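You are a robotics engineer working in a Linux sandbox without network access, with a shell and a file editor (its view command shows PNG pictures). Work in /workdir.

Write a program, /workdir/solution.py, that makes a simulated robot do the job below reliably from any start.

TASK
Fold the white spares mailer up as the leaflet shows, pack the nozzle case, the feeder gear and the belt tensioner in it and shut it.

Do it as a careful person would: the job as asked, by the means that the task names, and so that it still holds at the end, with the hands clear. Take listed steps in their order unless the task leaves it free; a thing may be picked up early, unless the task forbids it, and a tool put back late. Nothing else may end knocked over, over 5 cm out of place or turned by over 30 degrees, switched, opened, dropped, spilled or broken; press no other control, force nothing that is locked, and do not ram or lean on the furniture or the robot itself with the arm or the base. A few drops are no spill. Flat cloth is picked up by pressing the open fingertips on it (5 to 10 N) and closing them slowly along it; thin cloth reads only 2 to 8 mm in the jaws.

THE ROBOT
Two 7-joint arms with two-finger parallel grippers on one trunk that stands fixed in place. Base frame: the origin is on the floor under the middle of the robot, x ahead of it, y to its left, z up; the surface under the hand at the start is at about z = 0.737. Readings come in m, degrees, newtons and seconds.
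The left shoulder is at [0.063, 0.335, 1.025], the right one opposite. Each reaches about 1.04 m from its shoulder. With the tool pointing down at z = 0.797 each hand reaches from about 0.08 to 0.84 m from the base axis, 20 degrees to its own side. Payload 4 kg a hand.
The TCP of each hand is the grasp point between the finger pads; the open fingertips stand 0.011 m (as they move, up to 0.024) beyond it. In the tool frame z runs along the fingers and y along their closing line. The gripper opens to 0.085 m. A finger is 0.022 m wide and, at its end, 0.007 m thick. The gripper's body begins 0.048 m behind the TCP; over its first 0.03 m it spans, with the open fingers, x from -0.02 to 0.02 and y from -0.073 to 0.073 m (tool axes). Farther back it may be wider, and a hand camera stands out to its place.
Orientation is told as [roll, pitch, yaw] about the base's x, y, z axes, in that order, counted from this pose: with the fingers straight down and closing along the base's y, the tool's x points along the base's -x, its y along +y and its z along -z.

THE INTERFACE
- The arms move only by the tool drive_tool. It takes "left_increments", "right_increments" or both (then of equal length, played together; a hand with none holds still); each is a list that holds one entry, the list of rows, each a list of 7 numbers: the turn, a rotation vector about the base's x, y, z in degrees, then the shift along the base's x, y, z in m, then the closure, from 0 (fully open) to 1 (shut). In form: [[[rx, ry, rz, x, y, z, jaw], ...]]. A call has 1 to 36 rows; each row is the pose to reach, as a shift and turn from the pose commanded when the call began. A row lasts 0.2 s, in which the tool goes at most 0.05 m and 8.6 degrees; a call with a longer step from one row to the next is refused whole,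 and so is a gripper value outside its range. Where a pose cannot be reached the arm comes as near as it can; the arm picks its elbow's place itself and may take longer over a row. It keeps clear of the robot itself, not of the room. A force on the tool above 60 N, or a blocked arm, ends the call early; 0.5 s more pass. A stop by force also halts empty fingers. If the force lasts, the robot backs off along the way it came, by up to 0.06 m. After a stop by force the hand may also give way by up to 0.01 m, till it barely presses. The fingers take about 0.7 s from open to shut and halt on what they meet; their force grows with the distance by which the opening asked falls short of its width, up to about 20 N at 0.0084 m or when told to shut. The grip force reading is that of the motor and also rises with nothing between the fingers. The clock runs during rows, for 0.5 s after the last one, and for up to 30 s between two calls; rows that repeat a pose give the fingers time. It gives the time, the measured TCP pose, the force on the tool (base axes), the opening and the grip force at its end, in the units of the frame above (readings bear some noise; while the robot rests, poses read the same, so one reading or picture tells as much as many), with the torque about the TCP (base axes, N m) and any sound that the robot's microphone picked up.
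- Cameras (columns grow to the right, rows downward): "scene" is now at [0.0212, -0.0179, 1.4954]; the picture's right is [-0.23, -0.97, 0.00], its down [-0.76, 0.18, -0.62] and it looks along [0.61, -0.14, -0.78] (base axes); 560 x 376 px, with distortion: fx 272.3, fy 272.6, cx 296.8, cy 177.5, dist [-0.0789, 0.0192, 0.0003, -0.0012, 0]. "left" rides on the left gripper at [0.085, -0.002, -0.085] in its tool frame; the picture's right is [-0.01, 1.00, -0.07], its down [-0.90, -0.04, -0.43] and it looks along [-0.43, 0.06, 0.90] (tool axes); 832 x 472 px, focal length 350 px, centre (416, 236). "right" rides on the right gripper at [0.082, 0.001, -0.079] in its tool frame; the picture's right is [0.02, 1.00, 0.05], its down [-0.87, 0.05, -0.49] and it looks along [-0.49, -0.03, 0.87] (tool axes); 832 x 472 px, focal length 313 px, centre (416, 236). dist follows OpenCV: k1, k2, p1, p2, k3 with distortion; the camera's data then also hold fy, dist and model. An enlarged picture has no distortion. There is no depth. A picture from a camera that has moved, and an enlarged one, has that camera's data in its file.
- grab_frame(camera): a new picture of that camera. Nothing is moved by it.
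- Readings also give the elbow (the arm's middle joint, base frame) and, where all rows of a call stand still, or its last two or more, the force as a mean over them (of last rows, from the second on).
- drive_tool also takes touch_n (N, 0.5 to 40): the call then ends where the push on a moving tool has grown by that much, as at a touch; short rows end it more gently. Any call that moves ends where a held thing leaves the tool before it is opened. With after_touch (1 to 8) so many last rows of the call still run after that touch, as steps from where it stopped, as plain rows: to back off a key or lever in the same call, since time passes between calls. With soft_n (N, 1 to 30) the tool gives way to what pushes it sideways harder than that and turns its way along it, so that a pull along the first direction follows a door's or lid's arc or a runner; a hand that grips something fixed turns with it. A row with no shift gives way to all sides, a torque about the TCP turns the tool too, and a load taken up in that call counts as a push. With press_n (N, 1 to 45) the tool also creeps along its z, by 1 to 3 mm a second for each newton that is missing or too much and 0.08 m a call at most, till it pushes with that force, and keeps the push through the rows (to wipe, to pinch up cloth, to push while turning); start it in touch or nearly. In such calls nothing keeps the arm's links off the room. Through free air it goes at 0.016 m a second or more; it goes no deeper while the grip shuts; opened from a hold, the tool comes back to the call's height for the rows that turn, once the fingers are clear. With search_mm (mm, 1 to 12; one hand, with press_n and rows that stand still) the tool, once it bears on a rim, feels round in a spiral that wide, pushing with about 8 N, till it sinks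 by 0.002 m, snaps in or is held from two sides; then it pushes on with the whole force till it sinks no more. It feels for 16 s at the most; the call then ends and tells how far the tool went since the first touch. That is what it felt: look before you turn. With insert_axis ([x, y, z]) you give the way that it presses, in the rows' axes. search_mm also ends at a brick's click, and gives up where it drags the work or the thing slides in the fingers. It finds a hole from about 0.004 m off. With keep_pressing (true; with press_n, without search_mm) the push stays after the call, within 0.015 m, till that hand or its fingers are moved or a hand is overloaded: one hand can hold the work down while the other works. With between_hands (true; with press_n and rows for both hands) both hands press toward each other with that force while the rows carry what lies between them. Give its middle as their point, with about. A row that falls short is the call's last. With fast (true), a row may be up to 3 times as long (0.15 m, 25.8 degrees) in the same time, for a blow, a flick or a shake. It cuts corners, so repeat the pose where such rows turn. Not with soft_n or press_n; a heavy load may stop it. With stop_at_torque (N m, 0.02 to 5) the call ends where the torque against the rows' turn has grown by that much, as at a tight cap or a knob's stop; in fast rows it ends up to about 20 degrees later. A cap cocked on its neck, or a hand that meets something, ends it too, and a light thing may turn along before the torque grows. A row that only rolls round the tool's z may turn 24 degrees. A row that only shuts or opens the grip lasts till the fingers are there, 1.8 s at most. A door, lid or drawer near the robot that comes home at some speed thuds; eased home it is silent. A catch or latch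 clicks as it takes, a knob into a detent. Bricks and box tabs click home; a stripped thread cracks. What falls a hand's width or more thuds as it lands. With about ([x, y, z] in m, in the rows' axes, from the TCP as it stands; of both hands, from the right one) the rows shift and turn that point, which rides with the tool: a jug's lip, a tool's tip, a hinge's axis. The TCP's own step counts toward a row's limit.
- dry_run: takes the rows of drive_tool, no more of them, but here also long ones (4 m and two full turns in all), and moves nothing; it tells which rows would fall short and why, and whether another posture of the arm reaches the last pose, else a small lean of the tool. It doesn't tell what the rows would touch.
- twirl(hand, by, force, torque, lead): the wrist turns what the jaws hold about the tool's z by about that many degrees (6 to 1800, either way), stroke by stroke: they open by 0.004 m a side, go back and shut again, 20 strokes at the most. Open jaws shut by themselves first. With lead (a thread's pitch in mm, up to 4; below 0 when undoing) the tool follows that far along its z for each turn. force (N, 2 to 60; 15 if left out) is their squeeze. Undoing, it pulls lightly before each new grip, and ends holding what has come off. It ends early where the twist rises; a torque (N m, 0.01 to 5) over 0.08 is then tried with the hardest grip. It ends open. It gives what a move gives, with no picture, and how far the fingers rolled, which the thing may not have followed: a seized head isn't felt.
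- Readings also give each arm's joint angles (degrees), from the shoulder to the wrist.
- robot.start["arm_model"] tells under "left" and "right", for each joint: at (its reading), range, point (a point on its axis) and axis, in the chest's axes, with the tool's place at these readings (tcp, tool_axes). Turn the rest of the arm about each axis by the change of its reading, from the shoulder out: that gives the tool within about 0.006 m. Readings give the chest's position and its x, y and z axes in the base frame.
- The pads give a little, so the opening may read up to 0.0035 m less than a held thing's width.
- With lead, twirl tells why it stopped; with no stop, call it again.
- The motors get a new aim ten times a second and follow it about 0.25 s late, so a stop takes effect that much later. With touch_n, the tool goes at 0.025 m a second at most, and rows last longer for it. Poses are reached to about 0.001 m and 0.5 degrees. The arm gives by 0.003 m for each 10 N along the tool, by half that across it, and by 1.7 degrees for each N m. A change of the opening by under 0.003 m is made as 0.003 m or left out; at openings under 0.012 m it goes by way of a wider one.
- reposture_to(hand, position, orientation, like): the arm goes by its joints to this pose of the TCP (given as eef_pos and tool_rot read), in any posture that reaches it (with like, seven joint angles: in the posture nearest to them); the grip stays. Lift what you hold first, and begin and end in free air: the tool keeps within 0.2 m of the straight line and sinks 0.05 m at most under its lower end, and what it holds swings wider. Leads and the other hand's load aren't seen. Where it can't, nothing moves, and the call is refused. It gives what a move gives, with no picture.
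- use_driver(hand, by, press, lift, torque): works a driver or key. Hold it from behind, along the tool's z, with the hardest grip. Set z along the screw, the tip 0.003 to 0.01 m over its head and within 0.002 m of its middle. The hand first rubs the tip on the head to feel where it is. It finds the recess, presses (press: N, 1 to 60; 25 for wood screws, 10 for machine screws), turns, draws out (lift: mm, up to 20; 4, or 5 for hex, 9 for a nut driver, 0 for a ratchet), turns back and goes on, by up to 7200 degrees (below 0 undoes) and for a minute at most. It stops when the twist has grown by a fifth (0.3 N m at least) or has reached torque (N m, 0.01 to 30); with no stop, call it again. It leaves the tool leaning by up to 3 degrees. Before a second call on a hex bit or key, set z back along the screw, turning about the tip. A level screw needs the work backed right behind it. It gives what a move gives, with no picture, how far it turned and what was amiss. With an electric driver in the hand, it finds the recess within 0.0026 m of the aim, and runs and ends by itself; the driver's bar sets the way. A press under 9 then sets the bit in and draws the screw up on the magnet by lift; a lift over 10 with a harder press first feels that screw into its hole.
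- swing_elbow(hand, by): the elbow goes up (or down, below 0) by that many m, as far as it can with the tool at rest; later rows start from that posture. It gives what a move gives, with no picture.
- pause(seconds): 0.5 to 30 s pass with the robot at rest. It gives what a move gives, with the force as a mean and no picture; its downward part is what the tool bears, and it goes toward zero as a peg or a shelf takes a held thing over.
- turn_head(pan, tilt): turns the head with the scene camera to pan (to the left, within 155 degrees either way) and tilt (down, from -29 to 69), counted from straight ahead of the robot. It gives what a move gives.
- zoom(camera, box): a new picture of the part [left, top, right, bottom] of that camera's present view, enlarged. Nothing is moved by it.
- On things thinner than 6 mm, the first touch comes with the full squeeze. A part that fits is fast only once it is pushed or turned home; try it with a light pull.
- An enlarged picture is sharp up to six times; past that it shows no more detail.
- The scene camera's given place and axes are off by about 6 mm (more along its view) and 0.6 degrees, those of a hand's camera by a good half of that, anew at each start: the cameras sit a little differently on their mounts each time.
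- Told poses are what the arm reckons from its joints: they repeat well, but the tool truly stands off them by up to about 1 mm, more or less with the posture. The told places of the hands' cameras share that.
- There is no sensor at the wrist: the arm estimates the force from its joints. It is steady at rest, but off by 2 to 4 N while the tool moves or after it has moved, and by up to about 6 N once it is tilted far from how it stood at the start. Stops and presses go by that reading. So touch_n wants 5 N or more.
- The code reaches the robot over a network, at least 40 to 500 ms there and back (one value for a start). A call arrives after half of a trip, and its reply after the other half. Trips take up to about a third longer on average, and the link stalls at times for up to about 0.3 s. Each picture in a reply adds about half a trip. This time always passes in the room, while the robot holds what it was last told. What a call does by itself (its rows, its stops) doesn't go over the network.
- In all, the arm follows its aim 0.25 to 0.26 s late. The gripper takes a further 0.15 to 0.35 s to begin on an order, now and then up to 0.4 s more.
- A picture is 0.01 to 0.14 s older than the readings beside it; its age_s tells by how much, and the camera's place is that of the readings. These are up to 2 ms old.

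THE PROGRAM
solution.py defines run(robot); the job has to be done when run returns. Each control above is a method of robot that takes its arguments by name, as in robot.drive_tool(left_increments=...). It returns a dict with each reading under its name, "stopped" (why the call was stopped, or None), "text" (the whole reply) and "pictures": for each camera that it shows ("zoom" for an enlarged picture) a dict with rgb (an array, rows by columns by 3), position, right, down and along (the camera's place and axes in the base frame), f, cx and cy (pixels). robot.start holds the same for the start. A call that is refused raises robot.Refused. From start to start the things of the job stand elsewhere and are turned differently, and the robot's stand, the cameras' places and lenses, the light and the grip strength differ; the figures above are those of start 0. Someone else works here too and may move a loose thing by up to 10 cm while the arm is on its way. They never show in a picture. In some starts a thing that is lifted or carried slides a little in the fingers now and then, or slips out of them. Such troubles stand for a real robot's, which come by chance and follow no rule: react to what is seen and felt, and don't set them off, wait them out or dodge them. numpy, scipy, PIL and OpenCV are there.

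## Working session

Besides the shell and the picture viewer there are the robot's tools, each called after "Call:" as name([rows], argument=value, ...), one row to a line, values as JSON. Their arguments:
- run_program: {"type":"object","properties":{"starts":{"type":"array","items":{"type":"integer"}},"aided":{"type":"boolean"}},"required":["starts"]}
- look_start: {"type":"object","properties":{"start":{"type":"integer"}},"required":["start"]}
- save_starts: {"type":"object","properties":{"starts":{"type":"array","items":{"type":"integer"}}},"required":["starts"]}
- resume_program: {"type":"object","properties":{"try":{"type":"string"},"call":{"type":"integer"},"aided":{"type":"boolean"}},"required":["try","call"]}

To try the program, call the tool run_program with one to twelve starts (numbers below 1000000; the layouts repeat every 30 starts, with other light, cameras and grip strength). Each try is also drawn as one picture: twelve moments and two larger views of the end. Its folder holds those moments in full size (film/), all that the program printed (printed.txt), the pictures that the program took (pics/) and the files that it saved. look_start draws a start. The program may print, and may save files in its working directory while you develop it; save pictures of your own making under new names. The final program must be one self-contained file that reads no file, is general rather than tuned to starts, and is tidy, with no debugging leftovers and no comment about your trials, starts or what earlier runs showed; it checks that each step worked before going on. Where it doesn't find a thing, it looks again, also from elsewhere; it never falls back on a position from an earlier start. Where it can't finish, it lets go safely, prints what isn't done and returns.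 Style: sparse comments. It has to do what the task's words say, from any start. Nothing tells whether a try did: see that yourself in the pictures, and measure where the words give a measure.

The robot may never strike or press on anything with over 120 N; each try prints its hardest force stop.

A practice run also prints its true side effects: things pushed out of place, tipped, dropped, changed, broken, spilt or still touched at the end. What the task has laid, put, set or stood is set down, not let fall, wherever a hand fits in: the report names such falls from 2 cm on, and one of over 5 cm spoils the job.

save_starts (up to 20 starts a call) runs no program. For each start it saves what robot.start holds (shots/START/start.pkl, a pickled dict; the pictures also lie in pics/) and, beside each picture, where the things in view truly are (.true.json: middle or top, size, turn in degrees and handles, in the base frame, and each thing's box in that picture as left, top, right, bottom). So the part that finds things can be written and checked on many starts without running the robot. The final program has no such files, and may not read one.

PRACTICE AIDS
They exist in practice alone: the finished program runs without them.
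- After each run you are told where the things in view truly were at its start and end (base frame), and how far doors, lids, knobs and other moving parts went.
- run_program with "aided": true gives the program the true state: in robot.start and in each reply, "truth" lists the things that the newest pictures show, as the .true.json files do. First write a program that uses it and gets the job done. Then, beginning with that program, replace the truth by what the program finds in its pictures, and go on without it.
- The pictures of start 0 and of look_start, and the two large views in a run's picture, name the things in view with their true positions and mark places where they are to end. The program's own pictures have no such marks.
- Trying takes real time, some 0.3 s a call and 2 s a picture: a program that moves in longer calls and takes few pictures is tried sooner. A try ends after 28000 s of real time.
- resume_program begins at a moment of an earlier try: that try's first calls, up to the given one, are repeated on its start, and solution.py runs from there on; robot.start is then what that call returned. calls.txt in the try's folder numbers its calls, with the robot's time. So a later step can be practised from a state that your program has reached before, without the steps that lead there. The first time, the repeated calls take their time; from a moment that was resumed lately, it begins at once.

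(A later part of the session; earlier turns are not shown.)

```bash
cd /workdir && cat src/d_job.py
```

```text
# ---------------------------------------------------------------- planning

CORNER = np.array([145.0, 65.0, 0.0])  # where a fingertip fits between an ear and a side wall
WIDEST_SLANT = 70


def edge_at(edge, y):
    return edge.origin[0] - (y - edge.origin[1]) * np.tan(np.radians(edge.turn))


def overhanging_place(edge):
    """Where the blank lies square to the robot, with its front wall over the table's edge."""
    return Frame(edge_at(edge, 0) + 85 - 90 * abs(np.tan(np.radians(edge.turn))), 0, edge.origin[2])


def working_place(edge):
    x = max(edge_at(edge, 93) + 62, edge_at(edge, -93) + 62, edge_at(edge, 165) + 52, edge_at(edge, 0) + 80)
    return Frame(max(x, min(545, edge_at(edge, 0) + 120)), 0, edge.origin[2])


def plan_drag(blank, edge):
    """The corner for the right fingertip, the left one opposite, and the places the blank goes through."""
    goal, plans = overhanging_place(edge), []
    if abs(blank.origin[0] - goal.origin[0]) < 6 and abs(blank.origin[1]) < 20 and abs(wrap(blank.turn)) < 5:
        return None

    def to_spare(frame, corner):
        return edge.from_base(frame.to_base([corner, -corner]))[:, 1].min() - 14

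    for signs in itertools.product((1, -1), (1, -1), (0,)):
        corner, turn = CORNER * signs, wrap(blank.turn)
        slant = wrap(turn + np.degrees(np.arctan2(corner[1], corner[0])))
        if abs(slant) > WIDEST_SLANT + 4:
            continue
        way = [Frame(*blank.origin, turn)]
        for turn in np.linspace(turn, turn + np.clip(slant - turn, -WIDEST_SLANT, WIDEST_SLANT) - slant, 13):
            frame = Frame(np.interp(abs(turn), (0, 80), (goal.origin[0], edge_at(edge, 0) + 160)), *goal.origin[1:], turn)
            frame.origin[0] -= min(to_spare(frame, corner), to_spare(frame, corner * (1, -1, 0)) * (abs(turn) > 80), 0)
            way.append(frame)
        cost = abs(turn) + (way[-1].origin[0] - goal.origin[0]) / 10 - 20 * min(to_spare(blank, corner) + 6, 0)
        plans.append((cost + (slant / 45) ** 4, corner, way))
    return min(plans, key=lambda plan: plan[0])[1:]


def swept_points(blank, edge):
    """Points that the blank and the fingertips pass on the way to the table's edge."""
    points = np.vstack([MARKS[::6], [(170 * x, 85 * y, 0) for x in (-1, 1) for y in (-1, 1)]])
    frames = [blank, working_place(edge)]
    for _ in range(4):
        way = (plan_drag(blank, edge) or (None, [blank, blank]))[1]
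        frames += [Frame(*place, blank.turn) for place in np.linspace(way[0].origin, way[1].origin, 8)] + way
        blank = way[-1]
    return np.vstack([frame.to_base(points) for frame in frames])


# ---------------------------------------------------------------- fingertip poses for the folds

def under_front_wall(angle):
    (c, s), by = cs(angle), ramp(angle, 0, 30, 60, 90, 150)
    radius, off = by(66, 56, 52, 54, 57), by(16, 15, 12, 10, 6)
    return [55, -51.5 - radius * c - off * s, 1.5 + radius * s - off * c, 0, -by(34, 34, 34, 34, 32), 90, 0]


def behind_tuck(angle):
    (c, s), by = cs(angle), ramp(angle, 10, 30, 60, 95, 118)
    return [by(56, 56, 55, 54, 52), 51.5 + 192 * c + by(20, 20, 22, 19, 17) * s, 1.5 + 192 * s - by(22, 24, 22, 16, 12) * c,
            by(67, 69, 72, 68, 55), by(-22, -18, -5, 10, 16), by(160, 160, 165, 180, 180), 0]


def behind_lid(angle, radius=80):
    (c, s), by = cs(angle), ramp(angle, 118, 147)
    return touching([by(30, 20), 51.5 + radius * c, 1.5 + radius * s], [0, s, -c], by(40, 35), by(17, 0), 180)


def at_front_ear(angle):
    c, s = cs(angle)
    return touching([90 + 33 * c, -51.5 + 33 * s, 28], [s, -c, 0], np.interp(angle, (90, 155), (25, 10)), -6, 270)


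def at_back_ear(angle):
    (c, s), by = cs(angle), ramp(angle, 0, 45, 90, 120, 155)
    return touching([90 + 33 * c, by(52, 52, 54, 56, 57) - 33 * s, by(22, 22, 24, 24, 22)], [s, c, 0],
                    by(48, 52, 45, 30, 10), by(0, -10, -15, -17, -20), 270)


def beside(x, z, out, gap=0):
    """The pose that has the inner fingertip at this place by a side wall."""
    c, s = cs(out)
    return [x + gap / 2 * c, -8, z - gap / 2 * s, out, -3, 270, gap]


def under_side(angle):
    (c, s), radius = cs(angle), np.interp(angle, (10, 60), (129, 120))
    return beside(93 + radius * c + 10 * s, max(8, 1.5 + radius * s - 12 * c), np.interp(angle, (30, 90), (45, 30)))


def over_inner_wall(angle, out, gap, off=2):
    (c, s), (half_c, half_s) = cs(angle), cs(angle / 2)
    return beside(93 - 7 * half_s - 46 * s + off * c, 70.5 + 7 * half_c + 46 * c + off * s, out, gap)


def round_tuck(angle, gap=0):
    c, s = cs(angle - 4)
    return [52, 63 - 40 * s, 168.6 + 40 * c, 90, 0, angle - 4, gap]


def behind_wing(angle):
    c, s = cs(angle)
    return [82.3 + 42 * c + 4 * s, 85 - 42 * s + 8 * c, 118, 70, 0, 180, 70]


def on_lid(angle, along, out=0):
    c, s = cs(angle)
    return np.array([50.3 - along * s + out * c, 70.5 + along * c + out * s])


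def over_tuck(angle, gap):
    c, s = cs(angle)
    y, z = on_lid(0, 98.5) + (10 * max(c, 0) - 43 * s, 43 * c + 2 * s)
    return [0, y + gap / 2, z, 0, 0, 0, gap]


def astride_lid(lid, tuck):
    """One fingertip on the lid, the other on the tuck flap."""
    c, s = cs(lid + tuck)
    front = on_lid(lid, 98.5) + (-43 * s - 1.5 * c, 43 * c - 1.5 * s)
    rear = on_lid(lid, np.interp(lid, (0, 60), (84, 53)), -1.5)
    y, z = rear - front
    return [0, *(front + rear) / 2, 0, -np.degrees(np.arctan2(z, y)), 0, np.hypot(y, z)]


def pressing_lid(angle, back=0):
    c, s = cs(back)
    return [0, *(on_lid(angle, 53, -1.5) + (-37.5 * c, 37.5 * s)), 0, back, 0, 75]


def sweep(pose, start, end, step=10):
    return [pose(angle) for angle in np.linspace(start, end, int(abs(end - start) / step) + 2)]


# ---------------------------------------------------------------- the job

class Job:
    def __init__(self, robot):
        self.robot, self.hands = robot, Hands(robot, Frame(620, 0, 737))
        self.eyes = Eyes(robot, self.hands)
        self.go, self.wait, self.state = self.hands.go, self.hands.wait, self.eyes.state
        self.spares, self.holder = {}, None

    def steps(self):
        return [("find the mailer", self.survey),
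                ("make room", self.make_room),
                ("bring the blank to the table's edge", self.square_up),
                ("fold up the front wall", self.fold_front),
                ("fold up the back wall", self.fold_back),
                ("fold in the right ears", lambda: self.fold_ears(RIGHT)),
                ("fold in the left ears", lambda: self.fold_ears(LEFT)),
                ("lock the left side wall", lambda: self.fold_side(LEFT)),
                ("lock the right side wall", lambda: self.fold_side(RIGHT)),
                ("pack the spares", self.pack),
                ("fold the tuck flap", self.fold_tuck),
                ("fold in the right wing", lambda: self.fold_wing(RIGHT)),
                ("fold in the left wing", lambda: self.fold_wing(LEFT)),
                ("shut the lid", self.shut)]

    def look(self, *hands, **expected):
        """Looks with the scene camera and these hands' cameras; gives the angles of the creases named."""
        self.state.update(expected)
        self.eyes.look(*expected, hands=hands)
        return [self.state[name] for name in expected]

    def both(self, *points, step=35):
        self.hands.move({h: points for h in NAME}, step)

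    def square_frame(self):
        self.hands.frame = Frame(560, 0, self.state["z"])

    def stand_back(self):
        self.square_frame()
        self.both(dict(z=150), [450, -270, 220, 0, 0, 90, 0], step=45)
        for h in NAME:
            self.hands.unwind(h)

    def park(self, h, camera):
        pose = self.hands.pose(h)
        self.go(h, dict(z=max(pose[2], 110)), [250, -40, 170, 15, 0, np.clip(camera, 0, 250), 0])
        self.hands.unwind(h)

    # ------------------------------------------------------------ getting ready

    def survey(self):
        for h in NAME:
            self.hands.reposture(h, [450, -330, 240, 0, 0, 90])
        self.both(dict(gap=0))
        for tilt in (50, 56, 44):
            self.hands.note(self.robot.turn_head(pan=0, tilt=tilt))
            if self.eyes.find_blank(300):
                self.feel_table()
                if self.eyes.calibrate(self.views_of_blank()):
                    return
                self.stand_back()
        raise Trouble("the flat blank can't be made out")

    def feel_table(self):
        self.hands.frame = Frame(*self.eyes.mailer().origin)
        h = RIGHT if self.state["y"] < 0 else LEFT
        self.go(h, [0, -15, 150, 0, -15, 0], z=22)
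        self.state["z"] += self.hands.feel_down(h, -20) - 2 * HALF_CARD - 1
        self.go(h, z=120)

    def views_of_blank(self):
        self.hands.frame = Frame(min(self.state["x"], 630), self.state["y"] * 0.7, self.state["z"])
        views = []
        for pose in ([130, -100, 150, 0, 0, 240], [130, 50, 170, 0, 0, 120], [200, -20, 170, 0, 0, 10]):
            self.both(pose)
            views += [self.eyes.view(NAME[h]) for h in NAME]
        self.stand_back()
        return [*views, self.eyes.close_up(Shape(self.state).marks)]

    def find_spares(self, names):
        self.stand_back()
        view = self.eyes.close_up(self.eyes.edge.to_base([(x, y, 0) for x in (-560, 560) for y in (0, 420)]))
        found = {name: self.eyes.spare(name, view) for name in names}
        for x, h in itertools.product((380, 200), NAME):
            if not all(found.values()):
                self.go(h, [x, 100, 300, 0, 0, 90])
                view = self.eyes.view(NAME[h])
                found = {name: spare or self.eyes.spare(name, view) for name, spare in found.items()}
                self.stand_back()
        if not all(found.values()):
            raise Trouble("can't find the " + " or the ".join(name for name in names if not found[name]))
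        self.spares.update(found)

    def grip_for(self, name, for_packing):
        """The best hand, pose and lean in which to take a spare, with its cost."""
        spare, frame, grips = self.spares[name], self.hands.frame, []
        x, y, _ = frame.from_base(spare.origin)
        h = RIGHT if x > 0 else LEFT
        turns = range(0, 360, 30 if name == "feeder gear" else 180 if for_packing else 90)
        for turn, lean in itertools.product(turns, (10, 18, 25) if for_packing else (0, 12, -12, 22, -22, 32, -32)):
            width = spare.length if turn % 180 else spare.width
            (c, s), gap = cs(spare.turn - frame.turn + turn), min(width + 26, 85)
            pose = mirrored([x, y, 3 + 11 * cs(abs(lean))[1], lean * c, lean * s, spare.turn - frame.turn + turn, gap], h)
            pose[5] = wrap(pose[5], -56)
            fingers = Frame(*spare.origin, spare.turn + turn).to_base(
                [(u, side * (gap / 2 + v), 0) for u in (-11, 0, 11) for v in (0, 15) for side in (-1, 1)])
            room = min((abs(other.from_base(fingers)[:, :2]) - (other.length / 2, other.width / 2)).max(1).min()
                       for other in self.spares.values() if other is not spare)
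            if -40 < pose[5] < 275:
                grips.append((abs(lean) + width / 2 + abs(pose[5] - 150) / 40 + 10 * max(4 - room, 0), h, pose, lean))
        return next((grip for grip in sorted(grips, key=lambda grip: grip[0]) if self.hands.reaches(*grip[1:3])), None)

    def pick(self, name, for_packing):
        """Takes a spare and gives the hand, its pose and its lean, or None if it got nothing."""
        h, settled = None, False
        for _ in range(4):
            grip = self.grip_for(name, for_packing)
            if grip is None or h == -grip[1]:
                return None
            _, h, pose, lean = grip
            self.go(h, [*pose[:2], 110, *pose[3:]], step=45)
            if settled:
                break
            spare = self.eyes.spare(name, self.eyes.view(NAME[h]))
            if spare is None:
                return None
            settled, self.spares[name] = np.linalg.norm(spare.origin - self.spares[name].origin) < 15, spare
        else:
            return None
        self.go(h, z=32)
        if self.hands.move({h: [pose]}, step=5, touch_n=14):
            self.go(h, dict(gap=0), dict(gap=0))
            if self.holds_spare(h):
                return h, pose, lean
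        self.go(h, dict(gap=pose[6]), z=110)
        return None

    def holds_spare(self, h):
        return self.hands.width(h) > 10

    def set_down(self, h, z):
        self.go(h, z=z + 18)
        self.go(h, z=z, step=6)
        self.go(h, gap=min(self.hands.width(h) + 9, 85))
        self.go(h, z=45)

    def in_the_way(self, place, swept):
        return abs(place[1]) < 330 or np.linalg.norm(swept[:, :2] - place[:2], axis=1).min() < 55

    def set_aside(self, name, swept):
        taken = self.pick(name, False)
        if not taken:
            return
        (h, pose, _), edge = taken, self.eyes.edge
        others = [spare.origin for other, spare in self.spares.items() if other != name]

        def cost(spot):
            crowded = max(115 - np.linalg.norm(others - spot, axis=1).min(), 0)
            swept_over = max(68 - np.linalg.norm(swept[:, :2] - spot[:2], axis=1).min(), 0)
            far_out = max(abs(edge.from_base(spot)[0]) - 550, 0) + max(spot[0] - 720, 0)
            return np.hypot(spot[0] - 600, 2 * (abs(spot[1]) - 345)) + 8 * crowded + 30 * (swept_over + far_out)

        spots = [np.array([edge_at(edge, y) + depth, y, edge.origin[2]])
                 for y in -h * np.arange(345, 540, 15) for depth in range(65, 330, 15)]
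        x, y, _ = self.hands.frame.from_base(min(spots, key=cost))
        self.go(h, dict(z=40), [h * x, y])
        self.set_down(h, pose[2] + 0.5)

    def make_room(self):
        for _ in range(8):
            self.find_spares(SPARES)
            self.look()
            self.square_frame()
            swept = swept_points(self.eyes.mailer(), self.eyes.edge)
            names = [name for name in SPARES if self.in_the_way(self.spares[name].origin, swept)]
            if not names:
                return
            self.set_aside(min(names, key=lambda name: (self.grip_for(name, False) or [np.inf])[0]), swept)
        raise Trouble("the spares can't be got out of the way")

    def in_corner(self, h, frame, corner, z):
        """The pose with the shut fingertips at this corner of the blank, leaning as reach demands."""
        place = frame.to_base(h * corner)
        toward = (self.hands.arms[h].points[0] - place) * (1, 1, 0)
        lean = np.degrees(np.arcsin(np.clip((np.linalg.norm(toward) - 700) / 334, 0, 1))) * unit(toward) @ frame.axes
        camera = 90 * np.sign(corner[0])
        lowest = (SHUT_FINGERS @ attitude(*lean[:2], camera).T)[:, 2].min()
        pose = mirrored([*(h * corner[:2]), z - lowest, *lean[:2], camera, 0], h)
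        return self.hands.pose(h, self.hands.tool_pose(h, pose, frame))

    def square_up(self):
        for _ in range(7):
            plan = plan_drag(self.eyes.mailer(), self.eyes.edge)
            if plan is None:
                return
            corner, way = plan
            wide = corner * (1.05, 1.08, 0)
            self.square_frame()
            self.hands.move({h: [self.in_corner(h, way[0], wide, 50)] for h in NAME})
            self.look()
            self.square_frame()
            if np.linalg.norm(self.eyes.mailer().to_base(corner) - way[0].to_base(corner)) > 3:
                continue
            self.hands.move({h: [self.in_corner(h, way[0], wide, z) for z in (10, 4, -1)]
                             + [self.in_corner(h, frame, corner, -1.5) for frame in way] for h in NAME}, step=15)
            self.hands.move({h: [self.in_corner(h, way[-1], wide, z) for z in (3, 50)] for h in NAME})
            self.eyes.expect_at(way[-1])
            self.look()
        raise Trouble("the blank doesn't come to the table's edge")

    # ------------------------------------------------------------ holding the mailer

    def hold(self, h, x=52):
        """Pinches the front wall with this hand."""
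        if self.holder == h:
            return
        self.let_go()
        self.go(h, [x + 10, -57, 110, 8, 0, 0, 56])
        self.look(h)
        self.go(h, [x, -51.5 - 40 * cs(self.state["front wall"])[0], 80], dict(z=35), dict(y=-51.5, gap=0), z=34)
        self.holder, self.state["front wall"] = h, 90
        if not 1 < self.hands.width(h) < 6:
            raise Trouble("the front wall isn't between the fingers")
        self.look()

    def let_go(self, camera=250):
        h, self.holder = self.holder, None
        if h:
            self.go(h, gap=50)
            self.park(h, camera)

    def press(self, h, *way):
        self.go(h, *way, z=20)
        self.go(h, z=-8, step=8)

    # ------------------------------------------------------------ the tray

    def fold_front(self):
        self.hands.move({RIGHT: [[170, -140, 60, 0, -34, 90, 0]], LEFT: [[35, 15, 60, 0, 8, 90, 85]]})
        for overbend in (150, 155, 160):
            self.look(LEFT)
            self.press(LEFT, [35, 15])
            below = under_front_wall(0)
            self.go(RIGHT, [55, -150, 40, *below[3:]], dict(z=below[2] - 8), dict(y=below[1]))
            self.go(RIGHT, *sweep(under_front_wall, 0, overbend, 8))
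            self.wait(6)
            self.go(RIGHT, *sweep(under_front_wall, overbend, 50, 13), [170, -140, 70])
            self.go(LEFT, z=100)
            if self.look(LEFT, **{"front wall": 82})[0] > 72:
                self.go(RIGHT, [220, -80, 150, 0, 0])
                self.hands.unwind(RIGHT)
                return
        raise Trouble("the front wall doesn't stay up")

    def get_under_lid(self):
        """Tilts the blank by its front wall, and lays it down again with its tuck flap on the right hand."""
        self.park(RIGHT, 160)
        self.hold(LEFT, 35)
        grip, self.hands.frame = self.hands.pose(LEFT), working_place(self.eyes.edge)
        self.go(LEFT, dict(z=38), [*grip[:2], 38, *grip[3:]], step=12)
        self.go(RIGHT, [220, 160, 120, 60, -20, 160], [180, 215, 32, 67, -22, 160])
        self.go(LEFT, z=104, out=20, step=15)
        self.go(RIGHT, behind_tuck(14))
        self.go(LEFT, z=36, out=9, step=15)
        self.go(LEFT, gap=50)
        self.holder = None
        self.press(LEFT, dict(z=110), [15, -30, 110, 0, -17, 270, 85], [15, 4, 30])
        self.eyes.expect_at(self.hands.frame)
        self.state["front wall"] = 82

    def fold_back(self):
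        for _ in range(3):
            self.get_under_lid()
            self.go(RIGHT, *sweep(behind_tuck, 14, 95), step=20)
            self.wait(2)
            self.go(RIGHT, *sweep(behind_tuck, 95, 34, 20), x=150, y=205)
            self.go(LEFT, dict(z=110, y=-30), [175, -10, 110, 20, 0, 90, 70], [175, 0, 80, 22, 0, 0])
            if self.look(LEFT, **{"back wall": 41})[0] > 25:
                break
        else:
            raise Trouble("the back wall doesn't come up")
        for overbend in (150, 155, 160):
            self.press(LEFT, [160, 0, 30])
            self.go(RIGHT, *sweep(behind_tuck, self.state["back wall"] - 4, 118), step=25)
            self.go(RIGHT, behind_lid(119, 180), behind_lid(120), step=20)
            self.go(RIGHT, *sweep(behind_lid, 120, overbend), step=6)
            self.wait(5)
            self.go(RIGHT, behind_lid(135), behind_lid(120), behind_lid(119, 180), step=20)
            self.go(RIGHT, *sweep(behind_tuck, 118, 65), x=190)
            self.go(LEFT, dict(z=30), [175, -10, 110])
            if self.look(LEFT, **{"back wall": 82})[0] > 74:
                return self.park(RIGHT, 250)
        raise Trouble("the back wall doesn't stay up")

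    def fold_ears(self, h):
        self.hold(-h)
        for name, at_ear, way in (("back ear", at_back_ear, ([175, 0, 40, 48, 0, 270, 0], [175, 82, 25])),
                                  ("front ear", at_front_ear, ([150, -85, 110, 25, -6, 270, 0],))):
            for overbend in (160, 166, 172):
                self.go(h, *way, *sweep(at_ear, -15, overbend, 8))
                self.wait(5)
                self.go(h, *sweep(at_ear, overbend, 65, 20), dict(x=170, z=60), [200, 0, 110, 25, 0])
                if self.look(h, -h, **{f"{NAME[h]} {name}": 88})[0] > 80:
                    break
            else:
                raise Trouble(f"the {NAME[h]} {name} doesn't stay in")

    def right_back_wall(self, h):
        for overbend in (106, 114, 120):
            if self.state["back wall"] < 80:
                start = self.state["back wall"] - 10
                self.go(h, [190, 0, 120, 40, 0, 250, 0], [190, *behind_tuck(start)[1:]], behind_tuck(start))
                self.go(h, *sweep(behind_tuck, start, overbend), step=15)
                self.wait(1)
                self.go(h, *sweep(behind_tuck, overbend, 72), step=15)
                self.go(h, dict(x=190), [200, 0, 120, 40, 0, 250])
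                self.look(**{"back wall": 82})

    def fold_side(self, h):
        self.hold(-h)
        self.right_back_wall(h)
        grip = self.hands.pose(-h)
        self.go(h, beside(265, 60, 45), beside(265, 8, 45))
        self.go(-h, grip + (5, 0, 14, 9, 0, 0, 0), step=5)
        self.go(h, beside(222, 8, 45))
        self.go(-h, grip, step=5)
        self.go(h, *sweep(under_side, 10, 90), step=12)
        self.go(h, over_inner_wall(15, 25, 0, 9))
        self.go(h, over_inner_wall(15, 25, 75, 9), step=6)
        self.go(h, *(over_inner_wall(angle, 21, 75, 9 - angle / 16) for angle in range(28, 101, 12)), step=8)
        self.go(h, *(over_inner_wall(*point) for point in
                     ((105, 14, 56), (120, 9, 50), (135, 5, 42), (150, 2, 34), (165, 0, 23))), step=3)
        self.go(h, [86.5, 8, 20, 0, -22, 270, 18], step=3)
        self.hands.clicked = False
        for depth in (6, 4, 2):
            self.go(h, dict(z=12), dict(x=89, gap=12), step=3)
            self.go(h, x=89.5, gap=0)
            self.go(h, z=depth, step=1.5)
            if self.hands.clicked:
                break
            self.go(h, x=87.5, gap=18)
        self.go(h, gap=30)
        self.go(h, z=3)
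        self.go(h, z=100, y=-20)
        angles = self.look(h, **{f"{NAME[h]} {name}": 90 for name in ("outer", "top", "inner")})
        if not self.hands.clicked or min(angles) < 70:
            raise Trouble(f"the {NAME[h]} side wall hasn't locked")
        self.park(h, 0)

    # ------------------------------------------------------------ packing

    def stow(self, name, x, side):
        """Sets a spare down in the tray at x, and pushes it on toward that side wall."""
        if self.grip_for(name, True) is None:
            return self.set_aside(name, Shape(self.state).marks)
        taken = self.pick(name, True)
        if not taken:
            return None
        h, pose, lean = taken
        self.go(h, dict(z=40), [250, -20, 40, 0, -lean, 270])
        if not self.holds_spare(h):
            return None
        self.look()
        width = self.hands.width(h)
        self.go(h, dict(z=95), [h * x, 8])
        self.set_down(h, pose[2] + 3.5)
        if side:
            self.go(h, [h * (x - side * (width / 2 + 18)), 8, 45, 0, -10, 270, 0], z=10)
            self.go(h, x=h * side * (57 - width), step=10)
            self.go(h, x=0, z=50)
        self.go(h, [0, 0, 110, 0, -10, 270, 0])
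        spare = self.eyes.spare(name, self.eyes.view(NAME[h]))
        self.park(h, 135)
        return spare

    def pack(self):
        self.let_go(135)
        for name, x, side in (("nozzle case", -15, -1), ("belt tensioner", 20, 1), ("feeder gear", 7, 0)):
            for _ in range(5):
                self.find_spares([name])
                self.look()
                spare = self.stow(name, x, side)
                if spare and (abs(self.eyes.mailer().from_base(spare.origin)[:2]) < (75, 35)).all():
                    self.spares[name] = spare
                    break
            else:
                raise Trouble(f"the {name} isn't in the mailer")

    # ------------------------------------------------------------ the lid

    def fold_tuck(self):
        self.hold(LEFT)
        for overbend in (112, 120):
            self.go(RIGHT, [250, 20, 200, 50, 0, 0, 60], [160, 68, 208, 90, 0, -4], x=52)
            self.go(RIGHT, round_tuck(0), round_tuck(0))
            self.go(RIGHT, *sweep(round_tuck, 0, overbend, 8))
            self.wait(1)
            self.go(RIGHT, *sweep(round_tuck, overbend, 62, 16))
            self.go(RIGHT, gap=40)
            self.go(RIGHT, x=190)
            if self.look(RIGHT, tuck=52)[0] > 30:
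                return
        raise Trouble("the tuck flap isn't bent")

    def fold_wing(self, h):
        self.hold(-h, 52 if h == RIGHT else 25)
        for gap in (15, 10, 6):
            self.go(h, [200, 60, 160, 70, 0, 180, 70], [170, 130, 118], x=124)
            self.go(h, *sweep(behind_wing, 0, 90, 16), step=12)
            self.go(h, dict(x=72, y=35, gap=52), dict(x=50, y=36, gap=44), step=4)
            self.go(h, y=57.5 - gap / 2, gap=gap, step=2)
            self.wait(5)
            self.go(h, y=36, gap=44, step=4)
            self.go(h, dict(x=75, gap=52), dict(x=150), step=10)
            self.park(h, 0)
            self.state["back wall"] = 88
            if self.look(h, **{NAME[h] + " wing": 94})[0] > 89:
                return
        raise Trouble(f"the {NAME[h]} wing doesn't stay in")

    def shut(self):
        self.let_go(0)
        self.look(LEFT, RIGHT)
        self.go(LEFT, [130, -10, 110, 20, 0, 0, 56], [98, -4, 85])
        self.go(LEFT, z=66, step=4)
        self.go(RIGHT, [150, -60, 240, 10, -10, 0, 70], [0, 70, 245, 10, -5], over_tuck(25, 70))
        self.go(RIGHT, over_tuck(45, 70), over_tuck(65, 70), over_tuck(85, 64), astride_lid(5, 106), step=6)
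        self.go(RIGHT, *(astride_lid(*angles) for angles in
                         ((12, 104), (20, 104), (30, 107), (40, 112), (48, 115), (54, 115), (61, 114))), step=3)
        self.go(RIGHT, pressing_lid(62, -8), step=2)
        self.go(RIGHT, *sweep(pressing_lid, 70, 91, 6), step=3)
        self.wait(3)
        self.go(RIGHT, z=110, step=8)
        self.go(RIGHT, [30, -85, 100, 0, -10, 0, 0], z=54)
        self.go(RIGHT, y=-62, step=3)
        self.go(RIGHT, y=-85)
        self.go(LEFT, z=110)
        for h in NAME:
            self.park(h, 0)
        self.state.update({"tuck": 90, "left wing": 92, "right wing": 92})
        if self.look(LEFT, RIGHT, lid=90)[0] < 85:
            raise Trouble("the lid doesn't stay shut")

    def give_up(self):
        for h in NAME:
            try:
                pose = self.hands.pose(h)
                self.go(h, gap=max(pose[6], 30))
                self.go(h, z=max(pose[2], 260), step=15)
            except (Trouble, self.robot.Refused):
                print(f"The {NAME[h]} hand could not be drawn back.")


def work(job):
    steps = job.steps()
    for i, (_, step) in enumerate(steps):
        try:
            step()
        except (Trouble, job.robot.Refused) as trouble:
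            job.give_up()
            print(f"Stopped: {trouble}. Not done: " + "; ".join(name for name, _ in steps[i:]) + ".")
            return
    print("The mailer is folded, packed and shut.")


def run(robot):
    work(Job(robot))
```

```bash
cd /workdir && cat src/c_see.py
```

```text
# ---------------------------------------------------------------- seeing

CAMERAS = ("scene", "left", "right")
SPARES = ("nozzle case", "belt tensioner", "feeder gear")
SPARE_HEIGHT = 16


def grid(frame, half_x, half_y, pitch, z=0):
    xs, ys = (np.arange(-(half // pitch), half // pitch + 1) * pitch for half in (half_x, half_y))
    return frame.to_base(np.stack(np.broadcast_arrays(xs, ys[:, None], z), -1))


class View:
    """A picture with its camera, whose told place is corrected by the figures in a state."""

    def __init__(self, camera, picture, bodies, state):
        self.camera, self.bodies, self.state = camera, bodies, state
        self.rgb = cv2.GaussianBlur(np.asarray(picture["rgb"], np.float32), (0, 0), 0.7)
        self.whiteness = self.rgb.min(axis=2)
        self.told_eye = np.array(picture["position"]) * 1000
        self.told_axes = np.array([picture[key] for key in ("right", "down", "along")])
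        self.focal = np.array([picture["f"], picture.get("fy") or picture["f"]])
        self.centre = np.array([picture["cx"], picture["cy"]]) - 0.5
        self.distortion = np.zeros(5) if picture.get("dist") is None else picture["dist"]

    def mount(self, state=None):
        fix = np.array([(state or self.state)[self.camera, i] for i in range(6)])
        return self.told_eye + fix[:3] @ self.told_axes, rotation(fix[3:]) @ self.told_axes

    def in_camera(self, points, state=None):
        eye, axes = self.mount(state)
        return (points - eye) @ axes.T

    def pixels(self, points):
        x, y, z = np.moveaxis(self.in_camera(points), -1, 0)
        x, y = np.clip([x, y] / np.maximum(z, 1e-3), -1.6, 1.6)
        (k1, k2, p1, p2, k3), r = self.distortion, x * x + y * y
        gain = 1 + r * (k1 + r * (k2 + r * k3)) + 2 * (p1 * y + p2 * x)
        return np.stack([x * gain + p2 * r, y * gain + p1 * r], -1) * self.focal + self.centre

    def read(self, image, points):
        return cv2.remap(image, self.pixels(points).astype(np.float32), None, cv2.INTER_LINEAR,
                         borderMode=cv2.BORDER_REPLICATE)

    def shows(self, points):
        """Whether the points lie in the picture and clear of the arms."""
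        pixels, eye = self.pixels(points), self.mount()[0]
        inside = ((pixels > 3) & (pixels < np.array(self.whiteness.shape[::-1]) - 4)).all(-1)
        middles = self.bodies[:, :3] - eye
        tangents = (middles ** 2).sum(1) - self.bodies[:, 3] ** 2
        hidden = unit(points - eye) @ middles[tangents > 0].T > np.sqrt(tangents[tangents > 0])
        return inside & ~hidden.any(-1)

    def edges(self, shape, reach):
        """The marks at which white should meet dark, whether it does within reach, and where."""
        eye = self.mount()[0]
        index = np.flatnonzero(self.shows(shape.marks))
        across = unit(np.cross(shape.along[index], shape.marks[index] - eye))
        probes = shape.marks[index] + np.multiply.outer([-1.4, -0.3, 0.3, 1.4], across)
        sense = np.array([1, 1, -1, -1]) @ shape.looks_white(eye, probes) / 2
        clear = abs(sense) == 1
        index, across = index[clear], (across * sense[:, None])[clear]
        if not len(index):
            return index, np.zeros(0, bool), np.zeros((0, 3))
        steps = np.linspace(-1, 1, 33)
        line = shape.marks[index] + np.multiply.outer(steps * reach, across)
        pixel = across * np.linalg.norm(shape.marks[index] - eye, axis=1)[:, None] / self.focal[0]
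        light, dark = self.read(self.whiteness, line - pixel), self.read(self.whiteness, line + pixel)
        best = ((light - dark) * (1 - 0.1 * reach / 4 * steps ** 2)[:, None]).argmax(0), np.arange(len(index))
        found = (light[best] > 1.2 * dark[best] + 4) & (abs(steps[best[0]]) < 1)
        return index, found, line[best]


def fit(state, views, spreads, reaches, likely=()):
    """Adjusts the figures named in spreads so that the model's edges lie on those in the views."""
    keys, spread = list(spreads), np.array(list(spreads.values()), float)
    values = np.array([state[key] for key in keys], float)
    before = np.array([likely[key] if key in likely else state[key] for key in keys], float)
    for reach in reaches:
        shape, sightings = Shape(state), []
        for view in views:
            (index, found, seen), (eye, axes) = view.edges(shape, reach), view.mount()
            planes = unit(np.cross(shape.along[index], seen - eye)) @ axes.T
            sightings.append((view, index[found], planes[found]))

        def misses(trial):
            trial = {**state, **dict(zip(keys, trial))}
            marks = Shape(trial).marks
            return np.concatenate([(view.in_camera(marks[index], trial) * planes).sum(1)
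                                   for view, index, planes in sightings])

        miss = misses(values)
        slopes = np.array([misses(values + nudge) - miss for nudge in np.eye(len(keys)) * 0.01]).T / 0.01
        step = np.zeros(len(keys))
        for scale in reach * np.array([1, 0.5, 0.3, 0.2, 0.2, 0.2]):
            weighted = slopes.T / (1 + ((miss + slopes @ step) / scale) ** 2) ** 2 / (reach / 2) ** 2
            step = np.linalg.solve(weighted @ slopes + np.diag(spread ** -2),
                                   (before - values) / spread ** 2 - weighted @ miss)
        values += step
        state.update(zip(keys, values))


def agreement(state, views, reach=2, panels=PANELS):
    """How many marks of these panels are found in the views, and how many are missed."""
    shape, counted = Shape(state), np.array([name in panels for name in PANELS])[MARK_PANEL]
    found = np.concatenate([found[counted[index]] for index, found, _ in (v.edges(shape, reach) for v in views)])
    return found.sum(), (~found).sum()


def search(state, view, turns, radius):
    """Sets the mailer's place in the state to that at which its outline matches the view best."""
    pitch, half, eye = 6, 420, view.mount()[0]
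    around = Frame(state["x"], state["y"], state["z"])
    area = grid(around, radius + half, radius + half, pitch)
    plan, shown = view.read(view.whiteness, area), view.shows(area)
    near = shown & (np.linalg.norm(area - around.origin, axis=-1) < 350)
    dark, light = np.percentile(plan[near], [20, 92])
    plan = ((np.clip((plan - dark) / (light - dark + 1), 0, 1) - 0.4) * shown).astype(np.float32)
    best = -np.inf
    for turn in turns:
        white = Shape({**state, "turn": turn}).looks_white(eye, grid(around, half, half, pitch)).astype(np.float32)
        scores = cv2.matchTemplate(plan, 2 * white - cv2.dilate(white, np.ones((13, 13))), cv2.TM_CCORR)
        _, score, _, (column, row) = cv2.minMaxLoc(scores)
        if score > best:
            best, place = score, (*area[row + half // pitch, column + half // pitch, :2], turn)
    state["x"], state["y"], state["turn"] = place


def find_table_edge(state, views):
    """A frame on the table's near edge: the line at which its colour ends in all the views."""
    area, shape = grid(Frame(state["x"] - 160, state["y"], state["z"]), 400, 300, 2)[:, ::4], Shape(state)
    turns, across, behind = np.arange(-25, 25, 0.25), state["y"] - area[0, :, 1], area[:, 0, 0] - state["x"]
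    strength = np.zeros((len(turns), len(area)))
    for view in views:
        free = (view.shows(area) & ~shape.looks_white(view.mount()[0], area)).astype(np.uint8)
        free, plan = cv2.erode(free, np.ones((9, 3))) > 0, np.log(view.read(view.rgb, area) + 8)
        table = plan[free & (behind[:, None] > -60)]
        if len(table) < 200:
            continue
        plan -= np.median(table, 0)
        unlike = np.linalg.norm(plan - 0.8 * plan.mean(2, keepdims=True), axis=2).clip(0.05, 0.2)
        change = -np.gradient(unlike, axis=0) * free
        for i, turn in enumerate(turns):
            rows = np.arange(len(area))[:, None] + across * np.tan(np.radians(turn)) / 2
            line = np.stack(np.broadcast_arrays(np.arange(len(across)), rows), -1).astype(np.float32)
            strength[i] += cv2.remap(change, line, None, cv2.INTER_LINEAR).sum(1)
    i, row = np.unravel_index((cv2.blur(strength, (3, 1)) * (abs(behind + 160) < 140)).argmax(), strength.shape)
    return Frame(*area[row, len(across) // 2], turns[i])


def card_colour(state, view):
    area = grid(Frame(state["x"], state["y"], state["z"]), 280, 280, 8)
    return np.median(view.read(view.rgb, area)[view.shows(area) & Shape(state).looks_white(view.mount()[0], area)], 0)


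class Spare(Frame):
    """Where a spare lies, with x along its length."""

    def __init__(self, middle, turn, length, width):
        super().__init__(*middle, turn)
        self.length, self.width = length, width


def find_spare(name, state, view, white, edge):
    """Looks for a spare by its colour, on the table or in the mailer."""
    level, eye = state["z"], view.mount()[0]
    area = grid(Frame(*edge.to_base([0, 200, 0]), edge.turn), 620, 220, 4, SPARE_HEIGHT)
    red, green, blue = np.moveaxis(view.rgb / white, -1, 0)
    tint = {"nozzle case": np.minimum(blue - red, 3 * (green - red)),
            "feeder gear": np.minimum(blue - green, 2 * (red - green)),
            "belt tensioner": 1.4 * red - 2 * np.maximum(green, blue)}[name]
    spots = cv2.blur(view.read(tint, area).clip(0) * view.shows(area), (3, 3))
    while spots.max() > 0.04:
        peak, spot = spots.max(), area[np.unravel_index(spots.argmax(), spots.shape)]
        spots[np.linalg.norm(area - spot, axis=-1) < 30] = 0
        near = grid(Frame(*spot), 90, 90, 1)
        mask = view.read(tint, near) > 0.25 * peak
        if name == "nozzle case":  # its top bears a white label
            card = cv2.dilate(Shape(state).looks_white(eye, near).astype(np.uint8), np.ones((13, 13)))
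            mask |= (view.read(blue, near) > 0.62) & (card == 0) & (edge.from_base(near)[..., 1] > 12)
        mask = cv2.morphologyEx((mask & view.shows(near)).astype(np.uint8), cv2.MORPH_CLOSE, np.ones((7, 7)))
        labels = cv2.connectedComponents(mask)[1]
        top = cv2.convexHull(near[labels == labels[88:93, 88:93].max(), :2].astype(np.float32))
        foot = eye[:2] + (top - eye[:2]) * (eye[2] - level) / (eye[2] - level - SPARE_HEIGHT)
        size, outline = cv2.intersectConvexConvex(top, foot.astype(np.float32))
        if not 450 < size < 4000:
            continue
        middle, sides, angle = cv2.minAreaRect(outline)
        spare = Spare([*middle, level], angle + (90 if sides[0] > sides[1] else 0), max(sides), min(sides))
        if name == "belt tensioner":  # its black knob stands out at one end
            ends = spare.to_base([[[s * (spare.length / 2 + d), 0, 14] for d in (5, 8, 11)] for s in (-1, 1)])
            toward = (-7, 7)[view.read(red, ends).sum(1).argmin()]
            spare = Spare(spare.to_base([toward, 0, 0]), spare.turn, spare.length + 14, spare.width)
        return spare
    return None


class Eyes:
    """Keeps the state: the mailer's place, its creases' angles and the cameras' corrections."""

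    def __init__(self, robot, hands):
        self.robot, self.hands = robot, hands
        self.fixes = {(camera, i): (7 if i < 3 else 0.6) * (1 if camera == "scene" else 0.6)
                      for camera in CAMERAS for i in range(6)}
        self.state = dict.fromkeys([*PANELS, *self.fixes], 0.0)
        self.expect_at(hands.frame)
        self.room, self.edge, self.whites = None, None, {}

    def mailer(self):
        return Frame(*(self.state[key] for key in PLACE))

    def expect_at(self, frame):
        self.state.update(zip(PLACE, (*frame.origin, frame.turn)))

    def view(self, camera):
        if camera != "scene":
            self.hands.wait(0.5)
        view = View(camera, self.robot.grab_frame(camera=camera)["pictures"][camera], self.hands.bodies(), self.state)
        if camera == "scene":
            self.room = view
        return view

    def close_up(self, points):
        pixels, size = self.room.pixels(points), self.room.whiteness.shape[::-1]
        box = np.clip([pixels.min(0) - 10, pixels.max(0) + 10], 0, size).astype(int).ravel().tolist()
        picture = self.robot.zoom(camera="scene", box=box)["pictures"]["zoom"]
        return View("scene", picture, self.hands.bodies(), self.state)

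    def find_blank(self, radius):
        search(self.state, self.view("scene"), np.arange(-180, 180, 6), radius)
        fit(self.state, [self.room], dict(x=20, y=20, turn=5), (16, 8, 5))
        found, missed = agreement(self.state, [self.room], 8)
        return found > max(missed, 60)

    def calibrate(self, views):
        """Corrects the cameras' places from several views of the flat blank."""
        for reaches in ((24, 16, 12), (8, 6, 4, 3, 2, 2)):
            fit(self.state, views, {"x": 30, "y": 30, "turn": 5, **self.fixes}, reaches, dict.fromkeys(self.fixes, 0))
        if any(found < 2 * missed for found, missed in (agreement(self.state, [view]) for view in views)):
            self.state.update(dict.fromkeys(self.fixes, 0.0))
            return False
        self.whites = {view.camera: card_colour(self.state, view) for view in views}
        self.edge = find_table_edge(self.state, views)
        return True

    def follow(self, views, doubtful):
        state, place = self.state, dict(x=6, y=6, turn=3)
        creases = {name: 5 if abs(state[name]) > 8 or name == "lid" else 2 for name in PANELS if name != "floor"}
        fit(state, views, {**place, **creases}, (10, 6))
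        for name in doubtful:
            scores = {angle: np.subtract(*agreement({**state, name: angle}, views, 3.5)) - abs(angle - state[name]) / 9
                      for angle in [state[name], *range(0, 118, 3)]}
            state[name] = max(scores, key=scores.get)
        fit(state, views, {**place, **creases}, (6, 4, 3, 2, 2))
        found, missed = agreement(state, views)
        return found > max(1.3 * missed, 20)

    def look(self, *doubtful, hands=()):
        """Brings the state up to date; the creases named may stand at any angle."""
        expected, near = dict(self.state), [self.view(NAME[h]) for h in hands]
        if not self.follow([self.close_up(Shape(self.state).marks), *near], doubtful):
            self.state.update(expected)
            search(self.state, self.view("scene"), self.state["turn"] + np.arange(-40, 41, 4), 130)
            near = [self.view(NAME[h]) for h in NAME]
            if not self.follow([self.close_up(Shape(self.state).marks), *near], doubtful):
                self.state.update(expected)
                raise Trouble("the mailer doesn't look as it should")
        self.hands.frame = self.mailer()

    def spare(self, name, view):
        return find_spare(name, self.state, view, self.whites[view.camera], self.edge)
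```

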